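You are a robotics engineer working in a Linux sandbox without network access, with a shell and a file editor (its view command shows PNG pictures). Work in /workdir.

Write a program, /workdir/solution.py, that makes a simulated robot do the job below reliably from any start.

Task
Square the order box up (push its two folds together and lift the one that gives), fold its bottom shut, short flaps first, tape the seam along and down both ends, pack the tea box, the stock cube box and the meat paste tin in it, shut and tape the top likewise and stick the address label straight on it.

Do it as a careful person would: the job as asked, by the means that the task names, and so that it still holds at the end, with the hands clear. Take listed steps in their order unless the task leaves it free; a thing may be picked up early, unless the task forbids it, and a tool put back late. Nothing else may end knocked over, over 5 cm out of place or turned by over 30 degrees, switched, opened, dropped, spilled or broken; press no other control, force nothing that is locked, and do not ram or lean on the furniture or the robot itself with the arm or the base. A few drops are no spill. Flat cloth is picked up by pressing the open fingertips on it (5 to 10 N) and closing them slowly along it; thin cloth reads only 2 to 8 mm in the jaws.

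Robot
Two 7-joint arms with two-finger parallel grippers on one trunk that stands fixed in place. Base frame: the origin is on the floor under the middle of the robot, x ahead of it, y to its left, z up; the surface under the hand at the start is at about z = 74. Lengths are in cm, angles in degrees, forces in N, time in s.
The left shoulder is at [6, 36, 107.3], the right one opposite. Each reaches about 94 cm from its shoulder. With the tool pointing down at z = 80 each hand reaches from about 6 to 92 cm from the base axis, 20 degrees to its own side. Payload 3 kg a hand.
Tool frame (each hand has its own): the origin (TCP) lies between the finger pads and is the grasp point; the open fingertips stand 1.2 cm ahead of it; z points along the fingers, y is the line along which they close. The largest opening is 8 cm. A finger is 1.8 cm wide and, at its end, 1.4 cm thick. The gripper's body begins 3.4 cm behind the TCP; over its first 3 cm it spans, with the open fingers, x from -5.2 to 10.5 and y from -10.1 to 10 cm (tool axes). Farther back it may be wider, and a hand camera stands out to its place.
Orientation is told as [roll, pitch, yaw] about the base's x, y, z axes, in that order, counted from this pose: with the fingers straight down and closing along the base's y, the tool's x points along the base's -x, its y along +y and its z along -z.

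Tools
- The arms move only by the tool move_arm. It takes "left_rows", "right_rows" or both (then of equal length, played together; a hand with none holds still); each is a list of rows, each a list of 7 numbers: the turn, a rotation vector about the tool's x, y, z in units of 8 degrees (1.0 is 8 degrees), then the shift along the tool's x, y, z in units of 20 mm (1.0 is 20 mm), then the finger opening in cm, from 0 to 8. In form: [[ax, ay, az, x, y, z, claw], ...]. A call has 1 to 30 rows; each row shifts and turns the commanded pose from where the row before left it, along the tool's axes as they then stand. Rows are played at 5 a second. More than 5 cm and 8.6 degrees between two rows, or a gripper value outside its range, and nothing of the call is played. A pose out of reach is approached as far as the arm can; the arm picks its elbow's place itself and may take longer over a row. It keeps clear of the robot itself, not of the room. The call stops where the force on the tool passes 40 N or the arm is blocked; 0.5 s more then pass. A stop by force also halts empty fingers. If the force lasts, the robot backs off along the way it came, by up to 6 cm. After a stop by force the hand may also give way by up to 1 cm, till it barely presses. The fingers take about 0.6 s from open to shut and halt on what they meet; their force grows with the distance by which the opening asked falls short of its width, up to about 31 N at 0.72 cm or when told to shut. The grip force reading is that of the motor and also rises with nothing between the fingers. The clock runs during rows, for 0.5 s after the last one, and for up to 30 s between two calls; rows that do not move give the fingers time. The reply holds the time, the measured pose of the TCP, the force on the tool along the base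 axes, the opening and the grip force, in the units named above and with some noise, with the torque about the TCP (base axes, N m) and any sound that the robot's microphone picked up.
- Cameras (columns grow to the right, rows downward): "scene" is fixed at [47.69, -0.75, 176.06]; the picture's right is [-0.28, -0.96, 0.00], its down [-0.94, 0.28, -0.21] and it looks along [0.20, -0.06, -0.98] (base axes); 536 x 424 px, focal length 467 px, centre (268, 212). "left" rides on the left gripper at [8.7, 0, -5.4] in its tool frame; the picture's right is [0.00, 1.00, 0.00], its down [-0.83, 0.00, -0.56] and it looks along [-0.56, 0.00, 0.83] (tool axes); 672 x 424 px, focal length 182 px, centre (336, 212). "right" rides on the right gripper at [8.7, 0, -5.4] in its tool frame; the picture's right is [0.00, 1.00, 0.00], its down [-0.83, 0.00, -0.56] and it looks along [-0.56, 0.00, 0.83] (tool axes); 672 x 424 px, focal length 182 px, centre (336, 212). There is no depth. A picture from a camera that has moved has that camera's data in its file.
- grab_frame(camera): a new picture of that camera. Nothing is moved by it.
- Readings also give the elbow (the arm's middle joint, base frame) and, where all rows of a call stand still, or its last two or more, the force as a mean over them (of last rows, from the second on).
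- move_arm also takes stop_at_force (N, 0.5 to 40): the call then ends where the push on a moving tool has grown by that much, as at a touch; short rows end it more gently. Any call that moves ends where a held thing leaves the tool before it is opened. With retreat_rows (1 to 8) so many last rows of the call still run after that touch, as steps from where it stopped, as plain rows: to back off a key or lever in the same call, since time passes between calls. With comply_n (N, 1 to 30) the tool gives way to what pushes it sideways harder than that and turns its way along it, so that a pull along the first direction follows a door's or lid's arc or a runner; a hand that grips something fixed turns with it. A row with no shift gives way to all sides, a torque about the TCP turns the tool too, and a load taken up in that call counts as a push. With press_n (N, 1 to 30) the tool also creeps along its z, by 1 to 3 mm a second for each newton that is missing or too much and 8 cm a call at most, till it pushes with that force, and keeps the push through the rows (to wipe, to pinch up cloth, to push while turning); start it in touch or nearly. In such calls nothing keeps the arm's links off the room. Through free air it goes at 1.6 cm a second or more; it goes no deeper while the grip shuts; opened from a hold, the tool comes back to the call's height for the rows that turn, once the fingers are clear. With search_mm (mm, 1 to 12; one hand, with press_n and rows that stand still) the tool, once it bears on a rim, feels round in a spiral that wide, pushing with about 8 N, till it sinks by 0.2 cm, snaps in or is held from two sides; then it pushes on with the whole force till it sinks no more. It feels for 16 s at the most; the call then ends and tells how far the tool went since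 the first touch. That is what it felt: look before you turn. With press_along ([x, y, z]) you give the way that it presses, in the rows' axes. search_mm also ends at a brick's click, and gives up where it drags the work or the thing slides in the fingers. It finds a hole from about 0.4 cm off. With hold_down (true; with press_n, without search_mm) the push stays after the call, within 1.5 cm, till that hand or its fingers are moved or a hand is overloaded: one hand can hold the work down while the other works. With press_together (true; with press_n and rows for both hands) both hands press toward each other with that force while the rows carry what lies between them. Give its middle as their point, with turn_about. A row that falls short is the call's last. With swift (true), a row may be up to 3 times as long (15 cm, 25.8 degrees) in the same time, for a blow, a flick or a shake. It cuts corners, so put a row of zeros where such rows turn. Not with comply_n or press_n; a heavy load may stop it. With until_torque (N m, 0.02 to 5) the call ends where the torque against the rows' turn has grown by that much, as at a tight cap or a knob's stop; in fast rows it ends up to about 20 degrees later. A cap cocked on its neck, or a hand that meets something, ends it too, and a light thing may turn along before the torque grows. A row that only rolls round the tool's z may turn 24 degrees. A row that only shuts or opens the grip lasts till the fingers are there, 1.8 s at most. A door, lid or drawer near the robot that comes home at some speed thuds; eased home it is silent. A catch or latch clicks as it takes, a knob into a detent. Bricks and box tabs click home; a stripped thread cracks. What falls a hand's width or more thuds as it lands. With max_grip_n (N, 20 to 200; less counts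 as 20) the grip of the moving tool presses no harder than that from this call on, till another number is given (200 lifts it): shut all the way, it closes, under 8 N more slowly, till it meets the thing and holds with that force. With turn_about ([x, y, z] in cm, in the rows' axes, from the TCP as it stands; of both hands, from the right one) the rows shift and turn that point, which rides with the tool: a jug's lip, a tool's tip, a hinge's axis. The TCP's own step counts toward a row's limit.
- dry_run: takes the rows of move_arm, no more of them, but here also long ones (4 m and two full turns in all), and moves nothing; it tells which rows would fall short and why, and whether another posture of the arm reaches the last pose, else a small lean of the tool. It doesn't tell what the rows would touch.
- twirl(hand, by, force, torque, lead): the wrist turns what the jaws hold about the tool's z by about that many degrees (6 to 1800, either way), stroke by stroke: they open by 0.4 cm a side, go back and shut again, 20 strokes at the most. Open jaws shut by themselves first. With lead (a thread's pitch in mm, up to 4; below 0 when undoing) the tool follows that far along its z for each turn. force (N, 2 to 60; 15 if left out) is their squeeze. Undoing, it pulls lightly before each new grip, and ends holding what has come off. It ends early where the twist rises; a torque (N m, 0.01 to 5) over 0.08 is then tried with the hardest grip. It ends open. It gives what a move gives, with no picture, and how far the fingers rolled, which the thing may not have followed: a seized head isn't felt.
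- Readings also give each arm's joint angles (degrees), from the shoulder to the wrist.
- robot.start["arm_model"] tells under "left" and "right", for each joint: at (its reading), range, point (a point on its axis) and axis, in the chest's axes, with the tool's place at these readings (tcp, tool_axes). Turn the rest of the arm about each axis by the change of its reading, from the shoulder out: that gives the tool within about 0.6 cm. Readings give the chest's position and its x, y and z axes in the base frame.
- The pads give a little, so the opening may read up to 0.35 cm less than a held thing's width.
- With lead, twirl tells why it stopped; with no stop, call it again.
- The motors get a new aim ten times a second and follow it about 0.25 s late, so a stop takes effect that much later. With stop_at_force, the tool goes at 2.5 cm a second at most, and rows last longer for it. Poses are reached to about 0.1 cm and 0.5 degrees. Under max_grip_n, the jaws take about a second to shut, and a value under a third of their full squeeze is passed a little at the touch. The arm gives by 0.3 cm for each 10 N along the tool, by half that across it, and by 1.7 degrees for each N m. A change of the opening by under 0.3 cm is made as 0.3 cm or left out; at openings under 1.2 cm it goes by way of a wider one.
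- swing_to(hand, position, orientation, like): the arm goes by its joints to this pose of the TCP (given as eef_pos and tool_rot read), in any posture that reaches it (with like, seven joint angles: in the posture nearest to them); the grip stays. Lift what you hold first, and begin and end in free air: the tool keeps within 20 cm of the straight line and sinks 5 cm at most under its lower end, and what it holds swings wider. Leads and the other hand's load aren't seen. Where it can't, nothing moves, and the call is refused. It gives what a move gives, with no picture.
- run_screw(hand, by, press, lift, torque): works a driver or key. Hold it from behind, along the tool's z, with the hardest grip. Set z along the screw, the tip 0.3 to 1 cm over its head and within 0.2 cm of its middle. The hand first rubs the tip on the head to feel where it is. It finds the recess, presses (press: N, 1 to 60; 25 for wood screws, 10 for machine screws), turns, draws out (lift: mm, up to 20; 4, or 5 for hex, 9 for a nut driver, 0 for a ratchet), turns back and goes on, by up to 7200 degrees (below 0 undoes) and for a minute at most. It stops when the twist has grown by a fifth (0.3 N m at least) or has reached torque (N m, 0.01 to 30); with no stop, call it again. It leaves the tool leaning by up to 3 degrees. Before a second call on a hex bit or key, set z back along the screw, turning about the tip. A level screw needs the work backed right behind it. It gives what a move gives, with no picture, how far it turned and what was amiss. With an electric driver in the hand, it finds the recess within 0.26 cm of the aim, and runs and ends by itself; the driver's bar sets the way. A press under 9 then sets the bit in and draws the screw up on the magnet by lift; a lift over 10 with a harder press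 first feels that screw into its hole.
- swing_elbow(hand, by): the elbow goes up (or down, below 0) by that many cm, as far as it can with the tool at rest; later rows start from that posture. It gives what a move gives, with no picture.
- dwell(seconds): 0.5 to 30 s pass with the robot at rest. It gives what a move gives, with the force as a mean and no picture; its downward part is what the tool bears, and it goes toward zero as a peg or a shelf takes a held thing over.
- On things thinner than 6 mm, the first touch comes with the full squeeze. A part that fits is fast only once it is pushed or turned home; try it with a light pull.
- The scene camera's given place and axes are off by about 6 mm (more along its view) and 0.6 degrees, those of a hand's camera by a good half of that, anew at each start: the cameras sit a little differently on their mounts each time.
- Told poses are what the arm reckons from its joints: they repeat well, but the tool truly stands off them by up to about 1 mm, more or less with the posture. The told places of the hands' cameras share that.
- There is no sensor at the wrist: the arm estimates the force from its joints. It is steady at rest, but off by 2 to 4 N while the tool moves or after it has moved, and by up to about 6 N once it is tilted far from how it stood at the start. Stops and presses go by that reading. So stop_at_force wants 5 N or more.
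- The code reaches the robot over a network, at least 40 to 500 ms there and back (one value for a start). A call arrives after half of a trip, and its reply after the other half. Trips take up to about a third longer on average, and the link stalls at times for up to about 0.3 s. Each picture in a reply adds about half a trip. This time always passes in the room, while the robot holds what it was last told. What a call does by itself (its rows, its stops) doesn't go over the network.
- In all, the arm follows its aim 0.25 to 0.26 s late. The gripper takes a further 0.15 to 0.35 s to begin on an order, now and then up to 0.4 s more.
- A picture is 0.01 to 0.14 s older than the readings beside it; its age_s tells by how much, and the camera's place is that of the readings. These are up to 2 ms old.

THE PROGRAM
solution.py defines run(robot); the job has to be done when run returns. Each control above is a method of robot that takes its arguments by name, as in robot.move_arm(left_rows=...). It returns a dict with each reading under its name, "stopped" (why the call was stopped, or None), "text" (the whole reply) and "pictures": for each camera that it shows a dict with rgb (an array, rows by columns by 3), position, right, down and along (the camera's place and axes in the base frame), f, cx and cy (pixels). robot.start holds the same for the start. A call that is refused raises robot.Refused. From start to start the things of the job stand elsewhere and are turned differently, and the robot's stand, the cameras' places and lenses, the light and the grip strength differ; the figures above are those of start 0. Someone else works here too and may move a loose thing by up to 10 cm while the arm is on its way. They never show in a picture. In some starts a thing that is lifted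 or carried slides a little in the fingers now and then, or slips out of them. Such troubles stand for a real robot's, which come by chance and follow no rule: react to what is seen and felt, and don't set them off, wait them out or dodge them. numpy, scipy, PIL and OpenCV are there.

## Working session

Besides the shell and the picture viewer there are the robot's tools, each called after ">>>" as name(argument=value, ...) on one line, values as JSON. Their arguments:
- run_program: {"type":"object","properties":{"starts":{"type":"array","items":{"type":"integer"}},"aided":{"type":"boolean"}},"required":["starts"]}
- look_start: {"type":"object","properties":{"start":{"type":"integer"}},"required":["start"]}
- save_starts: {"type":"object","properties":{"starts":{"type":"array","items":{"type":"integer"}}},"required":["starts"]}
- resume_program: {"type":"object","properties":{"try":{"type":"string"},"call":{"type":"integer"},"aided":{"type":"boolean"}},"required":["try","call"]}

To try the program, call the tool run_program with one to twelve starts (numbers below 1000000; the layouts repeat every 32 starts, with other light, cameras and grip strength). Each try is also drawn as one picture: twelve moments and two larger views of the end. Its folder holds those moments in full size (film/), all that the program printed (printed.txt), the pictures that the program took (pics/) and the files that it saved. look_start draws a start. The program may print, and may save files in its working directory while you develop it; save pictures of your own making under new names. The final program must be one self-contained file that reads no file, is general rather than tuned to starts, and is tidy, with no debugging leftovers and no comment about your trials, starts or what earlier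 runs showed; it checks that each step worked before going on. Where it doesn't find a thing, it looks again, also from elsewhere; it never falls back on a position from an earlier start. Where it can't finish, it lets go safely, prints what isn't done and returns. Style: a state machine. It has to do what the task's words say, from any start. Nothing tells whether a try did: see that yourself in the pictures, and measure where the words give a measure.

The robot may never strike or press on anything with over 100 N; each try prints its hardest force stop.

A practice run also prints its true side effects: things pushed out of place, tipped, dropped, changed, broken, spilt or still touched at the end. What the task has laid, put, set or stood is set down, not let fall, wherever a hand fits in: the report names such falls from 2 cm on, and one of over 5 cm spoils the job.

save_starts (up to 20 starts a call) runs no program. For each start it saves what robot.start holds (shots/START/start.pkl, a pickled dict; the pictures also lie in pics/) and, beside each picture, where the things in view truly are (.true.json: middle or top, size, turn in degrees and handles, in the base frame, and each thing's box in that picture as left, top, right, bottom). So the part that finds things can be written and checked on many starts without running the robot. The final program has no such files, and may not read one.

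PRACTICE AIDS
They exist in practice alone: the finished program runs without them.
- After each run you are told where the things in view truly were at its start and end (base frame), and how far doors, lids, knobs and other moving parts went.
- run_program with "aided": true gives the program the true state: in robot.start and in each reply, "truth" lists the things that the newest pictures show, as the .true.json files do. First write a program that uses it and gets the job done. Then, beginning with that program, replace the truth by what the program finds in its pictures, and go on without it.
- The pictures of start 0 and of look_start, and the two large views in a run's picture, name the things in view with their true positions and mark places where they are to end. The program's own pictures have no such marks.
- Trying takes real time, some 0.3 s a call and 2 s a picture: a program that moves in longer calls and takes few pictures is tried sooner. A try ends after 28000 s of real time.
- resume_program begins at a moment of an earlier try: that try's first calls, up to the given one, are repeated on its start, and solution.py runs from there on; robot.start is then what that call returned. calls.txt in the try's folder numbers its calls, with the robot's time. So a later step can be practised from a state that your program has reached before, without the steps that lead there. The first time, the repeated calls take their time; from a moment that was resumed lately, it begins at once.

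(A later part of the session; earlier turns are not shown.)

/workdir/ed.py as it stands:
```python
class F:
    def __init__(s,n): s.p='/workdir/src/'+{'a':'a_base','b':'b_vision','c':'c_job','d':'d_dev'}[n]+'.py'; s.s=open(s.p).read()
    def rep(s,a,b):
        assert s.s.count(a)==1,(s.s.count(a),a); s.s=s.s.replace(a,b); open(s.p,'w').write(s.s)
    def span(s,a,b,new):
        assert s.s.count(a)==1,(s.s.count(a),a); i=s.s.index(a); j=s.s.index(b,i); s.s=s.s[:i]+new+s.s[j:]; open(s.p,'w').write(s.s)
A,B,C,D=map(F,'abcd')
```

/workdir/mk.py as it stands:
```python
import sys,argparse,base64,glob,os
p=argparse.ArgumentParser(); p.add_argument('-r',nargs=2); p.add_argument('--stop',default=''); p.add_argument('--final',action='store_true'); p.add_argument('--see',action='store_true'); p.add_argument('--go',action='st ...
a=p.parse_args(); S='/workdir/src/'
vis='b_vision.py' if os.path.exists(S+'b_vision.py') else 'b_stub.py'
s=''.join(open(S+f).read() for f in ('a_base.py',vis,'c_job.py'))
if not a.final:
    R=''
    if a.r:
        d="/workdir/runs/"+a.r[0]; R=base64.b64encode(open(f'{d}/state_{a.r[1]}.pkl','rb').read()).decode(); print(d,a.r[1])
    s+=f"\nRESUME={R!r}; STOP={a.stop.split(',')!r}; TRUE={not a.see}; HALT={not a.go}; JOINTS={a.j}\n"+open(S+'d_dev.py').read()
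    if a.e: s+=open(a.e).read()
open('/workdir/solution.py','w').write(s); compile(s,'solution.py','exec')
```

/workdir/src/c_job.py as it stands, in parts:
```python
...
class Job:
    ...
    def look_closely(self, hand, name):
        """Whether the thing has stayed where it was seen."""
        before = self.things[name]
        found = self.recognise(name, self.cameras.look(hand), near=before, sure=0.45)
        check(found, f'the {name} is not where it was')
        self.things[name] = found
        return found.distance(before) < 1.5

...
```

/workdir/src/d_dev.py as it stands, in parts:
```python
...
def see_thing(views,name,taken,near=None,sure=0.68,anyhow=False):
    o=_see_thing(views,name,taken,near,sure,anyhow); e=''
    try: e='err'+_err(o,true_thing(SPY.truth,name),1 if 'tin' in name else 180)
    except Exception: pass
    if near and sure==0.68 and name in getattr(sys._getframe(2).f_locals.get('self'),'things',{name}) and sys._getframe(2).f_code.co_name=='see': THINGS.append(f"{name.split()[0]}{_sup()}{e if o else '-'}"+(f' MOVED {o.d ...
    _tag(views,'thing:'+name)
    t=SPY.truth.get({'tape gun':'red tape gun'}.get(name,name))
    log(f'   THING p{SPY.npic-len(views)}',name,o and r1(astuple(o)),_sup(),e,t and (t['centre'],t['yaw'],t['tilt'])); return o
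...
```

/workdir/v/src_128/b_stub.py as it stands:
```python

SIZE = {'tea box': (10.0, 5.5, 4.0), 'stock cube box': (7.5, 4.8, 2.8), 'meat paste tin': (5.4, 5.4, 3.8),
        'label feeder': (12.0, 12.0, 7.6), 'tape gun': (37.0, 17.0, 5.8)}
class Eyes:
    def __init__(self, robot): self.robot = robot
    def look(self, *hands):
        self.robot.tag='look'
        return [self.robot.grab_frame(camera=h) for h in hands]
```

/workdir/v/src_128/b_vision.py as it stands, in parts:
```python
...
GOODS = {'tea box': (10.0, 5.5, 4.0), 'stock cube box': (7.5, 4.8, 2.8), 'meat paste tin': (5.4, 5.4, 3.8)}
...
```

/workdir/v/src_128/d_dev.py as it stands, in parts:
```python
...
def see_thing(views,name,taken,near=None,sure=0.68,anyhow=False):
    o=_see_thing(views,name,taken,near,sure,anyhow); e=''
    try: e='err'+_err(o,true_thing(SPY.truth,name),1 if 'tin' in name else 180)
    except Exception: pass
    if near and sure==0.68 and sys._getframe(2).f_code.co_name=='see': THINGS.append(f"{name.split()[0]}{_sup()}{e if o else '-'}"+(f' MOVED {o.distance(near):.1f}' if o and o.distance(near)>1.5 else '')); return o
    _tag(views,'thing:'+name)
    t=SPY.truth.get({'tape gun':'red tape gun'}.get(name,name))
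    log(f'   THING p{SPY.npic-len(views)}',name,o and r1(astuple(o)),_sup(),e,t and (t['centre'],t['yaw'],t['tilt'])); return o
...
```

View /workdir/v/a.png

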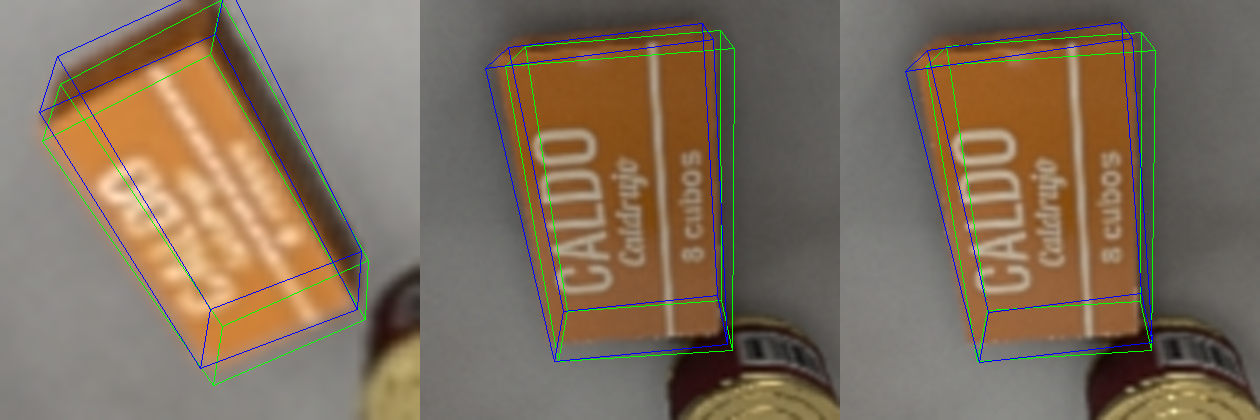

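```bash
cd /workdir; for s in 236 237 238 239 240 241 242 243 244 245 246 247; do echo "$s $(grep CAL runs/129_start$s/log.txt)  | $(grep -h 'THING.*\] \[[0-9.]*\] err' runs/129_start$s/log.txt | sed 's/.*THING p[0-9]* \([a-z]*\).*\] \[\([0-9.]*\)\] err\(\[[^]]*\]\).*/\1 \2\3/' | awk '!s[$1]++' | tr '\n' ' ')"; done | cut -c1-250; grep "BOX\|LABEL" runs/129_start239/log.txt | grep -o "err\[[^]]*\]" | tr '\n' ' '
```

```text
236    CAL 41.75 ['[-0.03,-0.12,-0.49,-0.23,0.01,-0.11]', '[-0.12,0.16,0.01,0.23,-0.38,-0.12]']  | tape 0.98[0.2,0.2,0.1] stock 1.0[0.1,0.3,-0.3] meat 0.85[-0.2,0.1,-0.0] tea 1.0[-0.2,-0.0,-0.4] 
237    CAL 49.5 ['[-0.02,-0.04,-0.37,0.03,-0.1,-0.1]', '[0.4,0.35,-0.55,0.08,-0.32,0.15]']  | tape 1.0[-0.0,0.0,-0.1] stock 0.97[-0.1,-0.1,1.2] meat 1.0[0.1,-0.3,0.2] tea 1.0[-0.2,-0.0,-0.1] 
238    CAL 49.75 ['[0.35,0.16,0.06,0.14,0.13,0.2]', '[-0.47,0.12,-0.17,0.07,-0.36,0.23]']  | tape 1.0[0.1,0.1,0.4] stock 0.76[0.4,-0.1,-1.1] meat 0.95[0.0,0.0,-0.0] tea 1.0[0.1,-0.0,-0.2] 
239    CAL 54.25 ['[-0.24,0.1,0.79,-0.17,-0.01,0.27]', '[0.0,-0.16,1.26,-0.37,0.64,0.27]']  | tape 0.86[-0.6,-0.3,-0.4] stock 0.46[-0.0,0.5,-5.0] meat 1.0[-0.5,0.2,0.4] tea 0.81[-0.2,0.1,0.1] 
240    CAL 44.5 ['[0.06,-0.22,0.48,0.29,-0.03,0.08]', '[0.21,0.07,-0.99,-0.07,0.08,-0.12]']  | tape 1.0[0.1,-0.0,0.1] stock 0.79[-0.1,0.1,-0.1] meat 1.0[-0.1,-0.1,-0.2] tea 1.0[0.0,0.1,-0.5] 
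241    CAL 44.5 ['[-0.15,0.1,-0.31,0.07,-0.09,0.31]', '[-0.03,-0.07,-0.1,-0.03,0.0,0.19]']  | tape 0.99[0.1,0.0,-0.2] stock 1.0[0.2,0.1,-0.6] meat 0.95[-0.1,0.0,-0.0] tea 0.91[0.0,0.1,-0.0] 
242    CAL 54.5 ['[-0.29,-0.11,0.2,0.44,-0.04,0.33]', '[-0.12,0.16,0.08,-0.06,0.16,-0.02]']  | tape 1.0[0.0,-0.2,-0.4] stock 0.89[0.2,-0.2,-0.3] meat 1.0[-0.3,0.1,-0.1] tea 1.0[0.1,0.1,-0.1] 
243    CAL 54.5 ['[-0.02,-0.11,-0.04,-0.23,-0.16,0.04]', '[0.05,-0.36,-0.72,0.07,-0.55,0.08]']  | tape 1.0[0.1,0.2,-0.1] stock 0.76[0.3,0.2,1.9] meat 1.0[-0.1,-0.1,-0.1] tea 1.0[-0.0,-0.1,0.4] 
244    CAL 44.75 ['[0.05,-0.07,0.05,-0.19,-0.04,-0.07]', '[0.04,-0.22,0.55,0.42,0.05,-0.19]']  | tape 0.99[0.1,0.0,-0.3] stock 0.79[0.0,0.0,-0.1] meat 0.85[-0.1,-0.2,-0.2] tea 0.87[-0.2,-0.0,-0.4] 
245    CAL 49.5 ['[-0.22,-0.37,-0.49,-0.52,0.15,0.34]', '[-0.01,0.23,-0.37,-0.12,0.04,-0.12]']  | tape 1.0[0.1,-0.0,-0.1] stock 0.78[0.1,-0.1,-0.8] meat 1.0[-0.2,-0.0,-0.3] tea 1.0[0.1,0.1,-0.2] 
246    CAL 44.75 ['[-0.27,0.05,-0.2,-0.05,0.18,-0.15]', '[0.21,-0.12,-0.4,-0.33,-0.36,0.16]']  | tape 1.0[0.1,0.0,-0.5] stock 0.95[0.2,-0.0,-0.6] meat 1.0[-0.0,0.1,-0.0] tea 1.0[-0.3,-0.0,0.0] 
247    CAL 44.5 ['[0.04,-0.31,-0.35,-0.08,0.23,-0.13]', '[-0.02,0.0,-0.05,-0.16,-0.09,0.31]']  | tape 1.0[0.1,0.1,0.1] stock 0.84[-0.3,0.1,0.7] meat 1.0[-0.2,-0.1,-0.4] tea 1.0[0.0,0.0,-0.6] 
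err[-0.2,-0.2,-0.4] err[-0.2,-0.1,-0.3] err[-5.4,0.0,1.2] err[0.0,-0.4,0.5] err[-0.1,-0.1,0.4] err[0.1,-0.1,0.8] err[0.2,0.3,-0.1] err[0.2,-0.2,-0.6] err[0.2,-0.2,-1.2] err[0.1,-0.1,-1.4] err[0.1,-0.1,-1.5] err[0.1,-0.2,0.1] err[0.1,-0.2,0.1] err[0.1,-0.1,0.1] err[0.1,-0.1,0.1] err[0.1,-0.1,0.2] err[0.1,-0.1,0.4] err[0.1,-0.1,0.5] err[0.1,-0.2,0.6] err[0.1,-0.2,0.5] err[0.1,-0.2,0.5] err[0.4,-0.0,0.4] err[0.4,-0.0,0.1] err[0.1,-0.2,-0.2] err[0.1,0.1,0.1] err[-0.4,-0.3,-0.6] err[0.1,-0.2,-0.5] err[-0.4,-0.5,-0.4] err[-0.2,-0.1,-0.4] err[-0.4,-0.2,-0.7] err[-0.3,0.0,-0.0] err[-0.4,-0.3,-0.7] err[-0.3,0.0,-1.0] 
```

```bash
cd /workdir; cat > t.py <<'EOF'
from ed import *
C.rep('''near=before, sure=0.45)''','''near=before, sure=0.3 if name in GOODS else 0.45)''')
D.rep('''    if near and sure==0.68 and name in getattr(sys._getframe(2).f_locals.get('self'),'things',{name}) and sys''','''    if near and sure==0.68 and sys''')
EOF
python t.py; python mk.py -r 129_start246 394 --go --see -j --stop inspect_tape
```

```text
/workdir/runs/129_start246 394
```

>>> resume_program(try="129_start246", call=394, aided=true)

```text
start 246: the program ran to its end; ended at 1104 s after 147 calls; force stops 0; side effects: none; picture: runs/130_start246/film.png
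truly, at the start (base frame, cm): tea box middle [77.6, 18.7, 76.0], turned -174.0 degrees; order box inside top [60.5, -1.0, 82.8], turned -84.0 degrees; stock cube box middle [62.9, -37.6, 75.4], turned 0.0 degrees; meat paste tin middle [79.0, -36.0, 75.9], turned 77.0 degrees; address label middle [66.9, 31.7, 81.5], turned -61.0 degrees; order box back bottom flap middle [57.4, -18.4, 75.2], turned to 0.0 degrees (shut 90.0, open 0.0); order box back wall middle [66.8, -17.3, 75.2], turned to 178.0 degrees (shut 90.0, open 0.0); label feeder middle [69.2, 32.9, 77.7], turned -61.0 degrees; order box back top flap middle [76.1, -16.3, 75.2], turned to 0.0 degrees (shut 90.0, open 0.0); order box front bottom flap middle [55.6, -1.5, 74.2], turned to 0.0 degrees (shut 90.0, open 0.0); order box left wall middle [64.5, 3.0, 74.9], turned to 2.0 degrees (shut 90.0, open 0.0); order box left bottom flap middle [55.6, 2.0, 74.9], turned to 0.0 degrees (shut 90.0, open 0.0); order box left top flap middle [73.4, 4.0, 74.9], turned to 0.0 degrees (shut 90.0, open 0.0); order box front top flap middle [74.2, 0.6, 74.2], turned to 0.0 degrees (shut 90.0, open 0.0); red tape gun middle [68.1, -52.8, 76.9], turned 19.0 degrees; order box leaflet middle [93.8, -9.7, 87.3], turned -91.0 degrees
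truly, at the end (base frame, cm): order box middle [61.1, -16.5, 79.2], turned 169.0 degrees; address label middle [66.9, 31.7, 81.5], turned -61.0 degrees; order box back top flap middle [63.0, -3.6, 84.3], turned to 90.3 degrees (shut 90.0, open 0.0); order box left top flap middle [70.2, -9.7, 83.8], turned to 91.5 degrees (shut 90.0, open 0.0); order box back wall middle [63.9, 0.6, 79.2], turned to 92.2 degrees (shut 90.0, open 0.0); order box front top flap middle [61.9, -12.3, 84.3], turned to 90.2 degrees (shut 90.0, open 0.0); order box right top flap middle [54.8, -6.2, 83.9], turned to 90.3 degrees (shut 90.0, open 0.0); order box left wall middle [74.4, -10.3, 79.2], turned to 87.8 degrees (shut 90.0, open 0.0); red tape gun middle [68.4, -52.4, 76.9], turned 19.0 degrees; order box right wall middle [50.5, -5.5, 79.2], turned to 87.8 degrees (shut 90.0, open 0.0); order box front bottom flap middle [61.9, -12.3, 74.2], turned to 90.0 degrees (shut 90.0, open 0.0); order box leaflet middle [93.8, -9.7, 87.3], turned -91.0 degrees; label feeder middle [69.2, 32.9, 77.7], turned -61.0 degrees; tin case middle [102.5, -50.0, 80.5], turned -93.0 degrees; red tray middle [72.5, -91.5, 76.5], turned -90.0 degrees
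truly, parts that move: order box back bottom flap turns from 90 (shut) to 0 (open) degrees: 0 at the start, 0 to 90.4 on the way, 90 at the end; order box back wall turns from 90 (shut) to 0 (open) degrees: 178 at the start, 48 to 178 on the way, 92.2 at the end; order box back top flap turns from 90 (shut) to 0 (open) degrees: 0 at the start, 0 to 90.3 on the way, 90.3 at the end; order box front bottom flap turns from 90 (shut) to 0 (open) degrees: 0 at the start, 0 to 90.3 on the way, 90 at the end; order box left wall turns from 90 (shut) to 0 (open) degrees: 2 at the start, 2 to 132 on the way, 87.8 at the end; order box left bottom flap turns from 90 (shut) to 0 (open) degrees: 0 at the start, 0 to 158.3 on the way, 89.7 at the end; order box left top flap turns from 90 (shut) to 0 (open) degrees: 0 at the start, -0.1 to 157.8 on the way, 91.5 at the end; order box front top flap turns from 90 (shut) to 0 (open) degrees: 0 at the start, -0.9 to 90.3 on the way, 90.2 at the end
tape: the tape gun did not lie where the right hand could take it
tape: the tape gun did not lie where the right hand could take it
```

```bash
cd /workdir; ls; ls v | head -60; wc -l src/*.py
```

```text
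c_job_old.py
cal.py
cal2.py
chk.py
chk2.py
col.py
crop.py
data.py
drops.py
e.py
e0.py
e_square.py
ed.py
edges.json
ev.py
ev1.py
ev2.py
ev3.py
ev4.py
ev5.py
eve.py
evt.py
far.py
fin.py
goods.py
ib2.py
inbox.py
inhand.py
k1.py
k2.py
k3.py
k4.py
k5.py
k6.py
k7.py
k8.py
kin.py
lay.py
lg.sh
lib0.py
lib1.py
mc.py
mg.py
mg2.py
mk.py
mont.py
nw.py
nw2.py
pics
pl.sh
pos.py
pu.py
pu2.py
qq.py
rect.py
rf.py
runs
rv.py
shots
solution.py
src
st1.py
start0
t.py
t1.py
t2.py
tab.py
tab2.py
tgun.py
v
ver.py
ver2.py
vis.py
wall.py
zoom.py
a.png
a_base_088.py
a_base_091.py
a_base_097.py
b.png
b_before_cover.py
b_vision_088.py
b_vision_091.py
b_vision_097.py
c.png
c_job_085.py
c_job_088.py
c_job_091.py
c_job_097.py
c_job_103.py
cand_116.py
fallback_084.py
fallback_107.py
fallback_116.py
m0.png
m1.png
qq.txt
src_119
src_128
   278 src/a_base.py
     8 src/b_stub.py
   429 src/b_vision.py
  1283 src/c_job.py
   174 src/d_dev.py
  2172 total
```

```bash
cd /workdir; python mk.py -r 129_start238 453 --go --see -j --stop take_label; grep "^==" runs/129_start238/log.txt | tail -20
```

```text
/workdir/runs/129_start238 453
== inspect_tape call 161 t384
== tidy_gun call 172 t402
== turn_upright call 175 t404
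== pack call 192 t457
== pack call 205 t487
== pack call 232 t554
== pack call 255 t606
== pack call 268 t635
== fold_short_flaps call 295 t696
== fold_long_flaps call 319 t752
== tape call 349 t833
== inspect_tape call 406 t976
== tidy_gun call 453 t1098
== tidy_gun call 499 t1218
== tidy_gun call 546 t1346
== tidy_gun call 592 t1463
== tidy_gun call 637 t1599
== take_label call 640 t1602
== lay_label call 655 t1637
== smooth_label call 668 t1671
```

```bash
cd /workdir; cat src/a_base.py
```

```text
"""Erect, fill, tape and label the order box with two arms.

The job is a state machine (class Job). Each state looks with the hand cameras,
acts, checks the result and names the next state.

A pose is a pair (position, axes): the TCP in the base frame and a matrix whose
columns are the tool's x, y and z. Lengths are in cm, angles in degrees.
"""
from collections import Counter
from contextlib import suppress
from dataclasses import dataclass, replace
from functools import partial
from itertools import combinations, islice, product, takewhile

import cv2
import numpy as np
from numpy.lib.stride_tricks import sliding_window_view
from scipy.ndimage import map_coordinates
from scipy.optimize import least_squares
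from scipy.spatial.transform import Rotation

X, Y, Z = np.eye(3)
TABLE = 74.0
SIDE = {'left': 1, 'right': -1}
SHOULDER = {hand: np.array([6.0, 36.0 * side, 107.3]) for hand, side in SIDE.items()}
TOOL_DOWN = np.diag([-1.0, 1.0, -1.0])
FINGER_WIDTH = 1.8
PLAIN_POSTURE = [0, -22, 10, 138, 0, 45, 15]

# The order box.
LENGTH, WIDTH, WALL, FLAP, BOARD = 24.0, 17.0, 10.1, 8.5, 0.35
HALF_LENGTH, HALF_WIDTH = LENGTH / 2 + BOARD, WIDTH / 2 + BOARD
TUBE = WALL + 2 * FLAP

# The tape gun: its roller in the tool frame of the hand that holds it.
ROLLER, ROLLER_RADIUS = np.array([-17.25, -3.3, 0.0]), 1.25
HANDLE_WIDTH, HANDLE_HEIGHT = 2.2, 2.9
TAIL = 6.1  # how far down each end of the box the roller goes
PLATE_OVERHANG = 2.4  # when the gun lies on its other side, its plate covers that much more of the handle


class Setback(Exception):
    """A step has not worked. The job goes on from the state back_to, or else tries the same one again."""

    def __init__(self, trouble, back_to=None):
        super().__init__(trouble)
        self.back_to = back_to


def check(condition, trouble, back_to=None):
    if not condition:
        raise Setback(trouble, back_to)


# ---------------------------------------------------------------- geometry

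def sind(angle):
    return np.sin(np.radians(angle))


def cosd(angle):
    return np.cos(np.radians(angle))


def unit(vector):
    return np.asarray(vector, float) / np.linalg.norm(vector)


def heading(angle):
    return np.array([cosd(angle), sind(angle), 0.0])


def bearing(vector):
    return np.degrees(np.arctan2(vector[1], vector[0]))


def wrap(angle, period=360):
    return (angle + period / 2) % period - period / 2


def rot(axis, angle):
    return Rotation.from_rotvec(unit(axis) * np.radians(angle)).as_matrix()


def axes(z, x):
    """Tool axes with the fingers along z and the camera's side toward x."""
    z = unit(z)
    x = unit(x - z * (x @ z))
    return np.column_stack([x, np.cross(z, x), z])


def placing(tool_point, point, tool_axes):
    """The pose that brings a point of the tool to a point of the room."""
    return point - tool_axes @ np.asarray(tool_point, float), tool_axes


def shifted(pose, shift):
    return pose[0] + shift, pose[1]


def turn_between(start, end):
    return Rotation.from_matrix(start.T @ end).as_rotvec()


def roll_pitch_yaw(turn):
    yaw = bearing(turn[:, 0])
    rest = rot(Z, -yaw) @ turn
    return [float(angle) for angle in (-bearing(rest[1, 1:]), -bearing(rest[::2, 0]), yaw)]


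@dataclass
class Spot:
    """A place on the table with a direction."""
    x: float
    y: float
    yaw: float
    fallen: bool = False  # what is there lies on another side than it should
    pitch: int = 0        # if it is the tape gun standing on its roll: how far its nose points down

    @property
    def centre(self):
        return np.array([self.x, self.y, TABLE])

    @property
    def along(self):
        return heading(self.yaw)

    @property
    def across(self):
        return heading(self.yaw + 90)

    def point(self, along=0.0, across=0.0, up=0.0):
        return self.centre + along * self.along + across * self.across + up * Z

    def moved(self, along=0.0, across=0.0):
        return Spot(*self.point(along, across)[:2], self.yaw)

    def toward(self, other, share):
        return Spot(*np.array([1 - share, share]) @ [(spot.x, spot.y, spot.yaw) for spot in (self, other)])

    def distance(self, other):
        return np.hypot(self.x - other.x, self.y - other.y)


# ------------------------------------------------------------------ motion

class Arms:
    """Turns paths of poses into rows and keeps the latest readings."""

    def __init__(self, robot):
        self.robot = robot
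        self.reading = robot.start
        self.claw = {hand: 8.0 for hand in SIDE}
        self.aim = {hand: self.pose(hand) for hand in SIDE}
        self.heard = ''

    def pose(self, hand):
        turn = Rotation.from_euler('xyz', self.reading[hand + '_tool_rot'], degrees=True)
        return np.array(self.reading[hand + '_eef_pos'], float), turn.as_matrix() @ TOOL_DOWN

    def force(self, hand):
        return np.array(self.reading[hand + '_wrist_force'], float)

    def squeeze(self, leftward):
        """How hard the two hands push toward each other."""
        return (self.force('left') - self.force('right')) @ leftward / 2

    def width(self, hand):
        return self.reading[hand + '_width']

    def grip_force(self, hand):
        return self.reading[hand + '_grasp_force']

    def sync(self, *hands):
        for hand in hands:
            self.aim[hand] = self.pose(hand)

    def rows(self, hand, poses):
        rows, (position, tool_axes) = [], self.aim[hand]
        for next_position, next_axes in poses:
            turn = np.degrees(turn_between(tool_axes, next_axes)) / 8
            shift = tool_axes.T @ (next_position - position) / 2
            rows.append([*turn.tolist(), *shift.tolist(), float(self.claw[hand])])
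            position, tool_axes = next_position, next_axes
        return rows

    def subdivide(self, path, step, turn, pivot):
        """One pose a row for each hand. The tool's point pivot goes in straight lines."""
        fine = {hand: [] for hand in path[0]}
        last = self.aim
        for poses in path:
            starts = {hand: last[hand][0] + last[hand][1] @ pivot for hand in fine}
            shifts = {hand: poses[hand][0] + poses[hand][1] @ pivot - starts[hand] for hand in fine}
            turns = {hand: turn_between(last[hand][1], poses[hand][1]) for hand in fine}
            count = int(np.ceil(max(max(np.linalg.norm(shifts[hand]) / step,
                                        np.degrees(np.linalg.norm(turns[hand])) / turn, 0.5)
                                    for hand in fine) - 1e-6))
            for hand, k in product(fine, np.arange(1, count + 1) / count):
                tool_axes = last[hand][1] @ Rotation.from_rotvec(k * turns[hand]).as_matrix()
                fine[hand].append(placing(pivot, starts[hand] + k * shifts[hand], tool_axes))
            last = poses
        return fine

    def move(self, path, step=4.5, turn=8.0, claw=None, pivot=np.zeros(3), **options):
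        """Play a list of {hand: pose}, at most step cm and turn degrees a row. False if stopped."""
        fine = self.subdivide(path, step, turn, pivot)
        if claw is not None:
            self.claw.update(dict.fromkeys(fine, claw))
        self.heard = ''
        for first in range(0, len(next(iter(fine.values()))), 30):
            part = {hand: poses[first:first + 30] for hand, poses in fine.items()}
            rows = {hand + '_rows': self.rows(hand, poses) for hand, poses in part.items()}
            self.reading = self.robot.move_arm(**rows, **options)
            self.heard += ' '.join(line for line in self.reading['text'].splitlines() if line.startswith('heard'))
            self.aim = {**self.aim, **{hand: poses[-1] for hand, poses in part.items()}}
            short = any(np.linalg.norm(self.pose(hand)[0] - self.aim[hand][0]) > 2.0 for hand in part)
            if self.reading['stopped'] or short:
                self.sync(*part)
                return False
        return True

    def go(self, hand, *poses, **options):
        return self.move([{hand: pose} for pose in poses], **options)

    def shift(self, shifts, **options):
        return self.move([{hand: shifted(self.aim[hand], by) for hand, by in shifts.items()}], **options)

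    def travel(self, path, **options):
        """A move through free air, which has to arrive."""
        self.sync(*path[0])
        check(self.move(path, **options), self.reading['stopped'] or 'an arm did not reach its place')
        if any(self.lags(hand) for hand in path[0]):
            self.sync(*path[0])
            self.move(path[-1:])

    def lags(self, hand):
        (position, tool_axes), aim = self.pose(hand), self.aim[hand]
        return np.linalg.norm(position - aim[0]) > 0.25 or np.linalg.norm(turn_between(tool_axes, aim[1])) > 0.015

    def swing(self, hand, pose):
        """Go to a pose by the joints, into the plain posture."""
        self.reading = self.robot.swing_to(hand=hand, position=pose[0].tolist(),
                                           orientation=roll_pitch_yaw(pose[1] @ TOOL_DOWN), like=PLAIN_POSTURE)
        self.sync(hand)

    def cruise(self, path, **options):
        """A move high above the work. An arm that has wound itself up on the way swings on to the last pose."""
        self.sync(*path[0])
        self.move(path, **options)
        check(not self.reading['stopped'], self.reading['stopped'])
        for hand, pose in path[-1].items():
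            if np.linalg.norm(self.pose(hand)[0] - pose[0]) > 2:
                self.swing(hand, pose)
            elif np.abs(self.reading[hand + '_joint angles'][0:5:2]).max() > 75:
                with suppress(self.robot.Refused):
                    self.swing(hand, pose)

    def raise_elbow(self, hand):
        """Stand the forearm up over the wrist, where it keeps off what is beside the hand."""
        self.reading = self.robot.swing_elbow(hand=hand, by=20)

    def grip(self, hand, opening, **options):
        self.go(hand, self.aim[hand], self.aim[hand], claw=opening, **options)
        return self.width(hand)

    def pressing(self, hand, direction, force, unloaded):
        """The options for a move that presses that way with so much more force than unloaded."""
        return {'press_n': float(np.clip(force - unloaded @ direction, 1, 30)),
                'press_along': (self.aim[hand][1].T @ direction).tolist()}

    def bear_down(self, hand, force, unloaded):
        """From a touch, or nearly, press down with so much more force than unloaded. False if nothing bears it."""
        for _ in range(10):
            missing = force - (self.force(hand) - unloaded)[2]
            if missing < 2:
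                return True
            self.shift({hand: -np.clip(missing / 40, 0.08, 0.3) * Z})
        return False
```

>>> resume_program(try="129_start238", call=453, aided=true)

```text
start 238: the program ran to its end; ended at 1404 s after 115 calls; force stops 1, the hardest at 40 N; side effects: none; picture: runs/131_start238/film.png
truly, at the start (base frame, cm): tea box middle [66.2, 33.4, 76.0], turned -123.0 degrees; order box inside top [61.7, 13.2, 82.8], turned -92.0 degrees; stock cube box middle [80.0, -21.9, 75.4], turned 24.0 degrees; meat paste tin middle [68.7, -22.9, 75.9], turned -109.0 degrees; address label middle [78.6, 35.0, 81.5], turned -98.0 degrees; order box back bottom flap middle [56.3, -3.7, 75.2], turned to 0.0 degrees (shut 90.0, open 0.0); order box right bottom flap middle [56.6, -7.2, 74.5], turned to -0.0 degrees (shut 90.0, open 0.0); order box left bottom flap middle [57.3, 16.8, 74.9], turned to 0.0 degrees (shut 90.0, open 0.0); order box back wall middle [65.7, -3.9, 75.2], turned to 178.0 degrees (shut 90.0, open 0.0); order box right wall middle [65.6, -7.5, 74.5], turned to 2.0 degrees (shut 90.0, open 0.0); order box left wall middle [66.3, 16.6, 74.9], turned to 2.0 degrees (shut 90.0, open 0.0); order box front bottom flap middle [56.8, 13.3, 74.2], turned to 0.0 degrees (shut 90.0, open 0.0); label feeder middle [81.1, 34.7, 77.7], turned -98.0 degrees; order box right top flap middle [74.6, -7.7, 74.5], turned to -0.0 degrees (shut 90.0, open 0.0); order box back top flap middle [75.1, -4.2, 75.2], turned to 0.0 degrees (shut 90.0, open 0.0); order box left top flap middle [75.3, 16.3, 74.9], turned to 0.0 degrees (shut 90.0, open 0.0)
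truly, at the end (base frame, cm): order box middle [60.1, -16.7, 79.2], turned 168.0 degrees; address label middle [78.6, 35.0, 81.5], turned -98.0 degrees; order box front top flap middle [61.0, -12.5, 84.3], turned to 90.1 degrees (shut 90.0, open 0.0); order box right top flap middle [54.1, -6.4, 83.9], turned to 90.0 degrees (shut 90.0, open 0.0); order box back top flap middle [62.6, -3.9, 84.3], turned to 90.2 degrees (shut 90.0, open 0.0); order box right wall middle [49.9, -5.6, 79.2], turned to 88.8 degrees (shut 90.0, open 0.0); order box back wall middle [63.5, 0.3, 79.2], turned to 91.2 degrees (shut 90.0, open 0.0); order box left top flap middle [69.6, -10.0, 83.0], turned to 101.6 degrees (shut 90.0, open 0.0)
truly, parts that move: order box back bottom flap turns from 90 (shut) to 0 (open) degrees: 0 at the start, 0 to 90.5 on the way, 90 at the end; order box right bottom flap turns from 90 (shut) to 0 (open) degrees: -0 at the start, -0 to 159.6 on the way, 89.7 at the end; order box left bottom flap turns from 90 (shut) to 0 (open) degrees: 0 at the start, 0 to 165 on the way, 89.7 at the end; order box back wall turns from 90 (shut) to 0 (open) degrees: 178 at the start, 48.7 to 178 on the way, 91.2 at the end; order box right wall turns from 90 (shut) to 0 (open) degrees: 2 at the start, 2 to 131.3 on the way, 88.8 at the end; order box left wall turns from 90 (shut) to 0 (open) degrees: 2 at the start, 2 to 131.3 on the way, 88.8 at the end; order box front bottom flap turns from 90 (shut) to 0 (open) degrees: 0 at the start, 0 to 90.5 on the way, 90 at the end; order box right top flap turns from 90 (shut) to 0 (open) degrees: -0 at the start, -0 to 137.4 on the way, 90 at the end
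tidy_gun: the tape gun did not lie where the right hand could take it
tidy_gun: the tape gun did not lie where the right hand could take it
```

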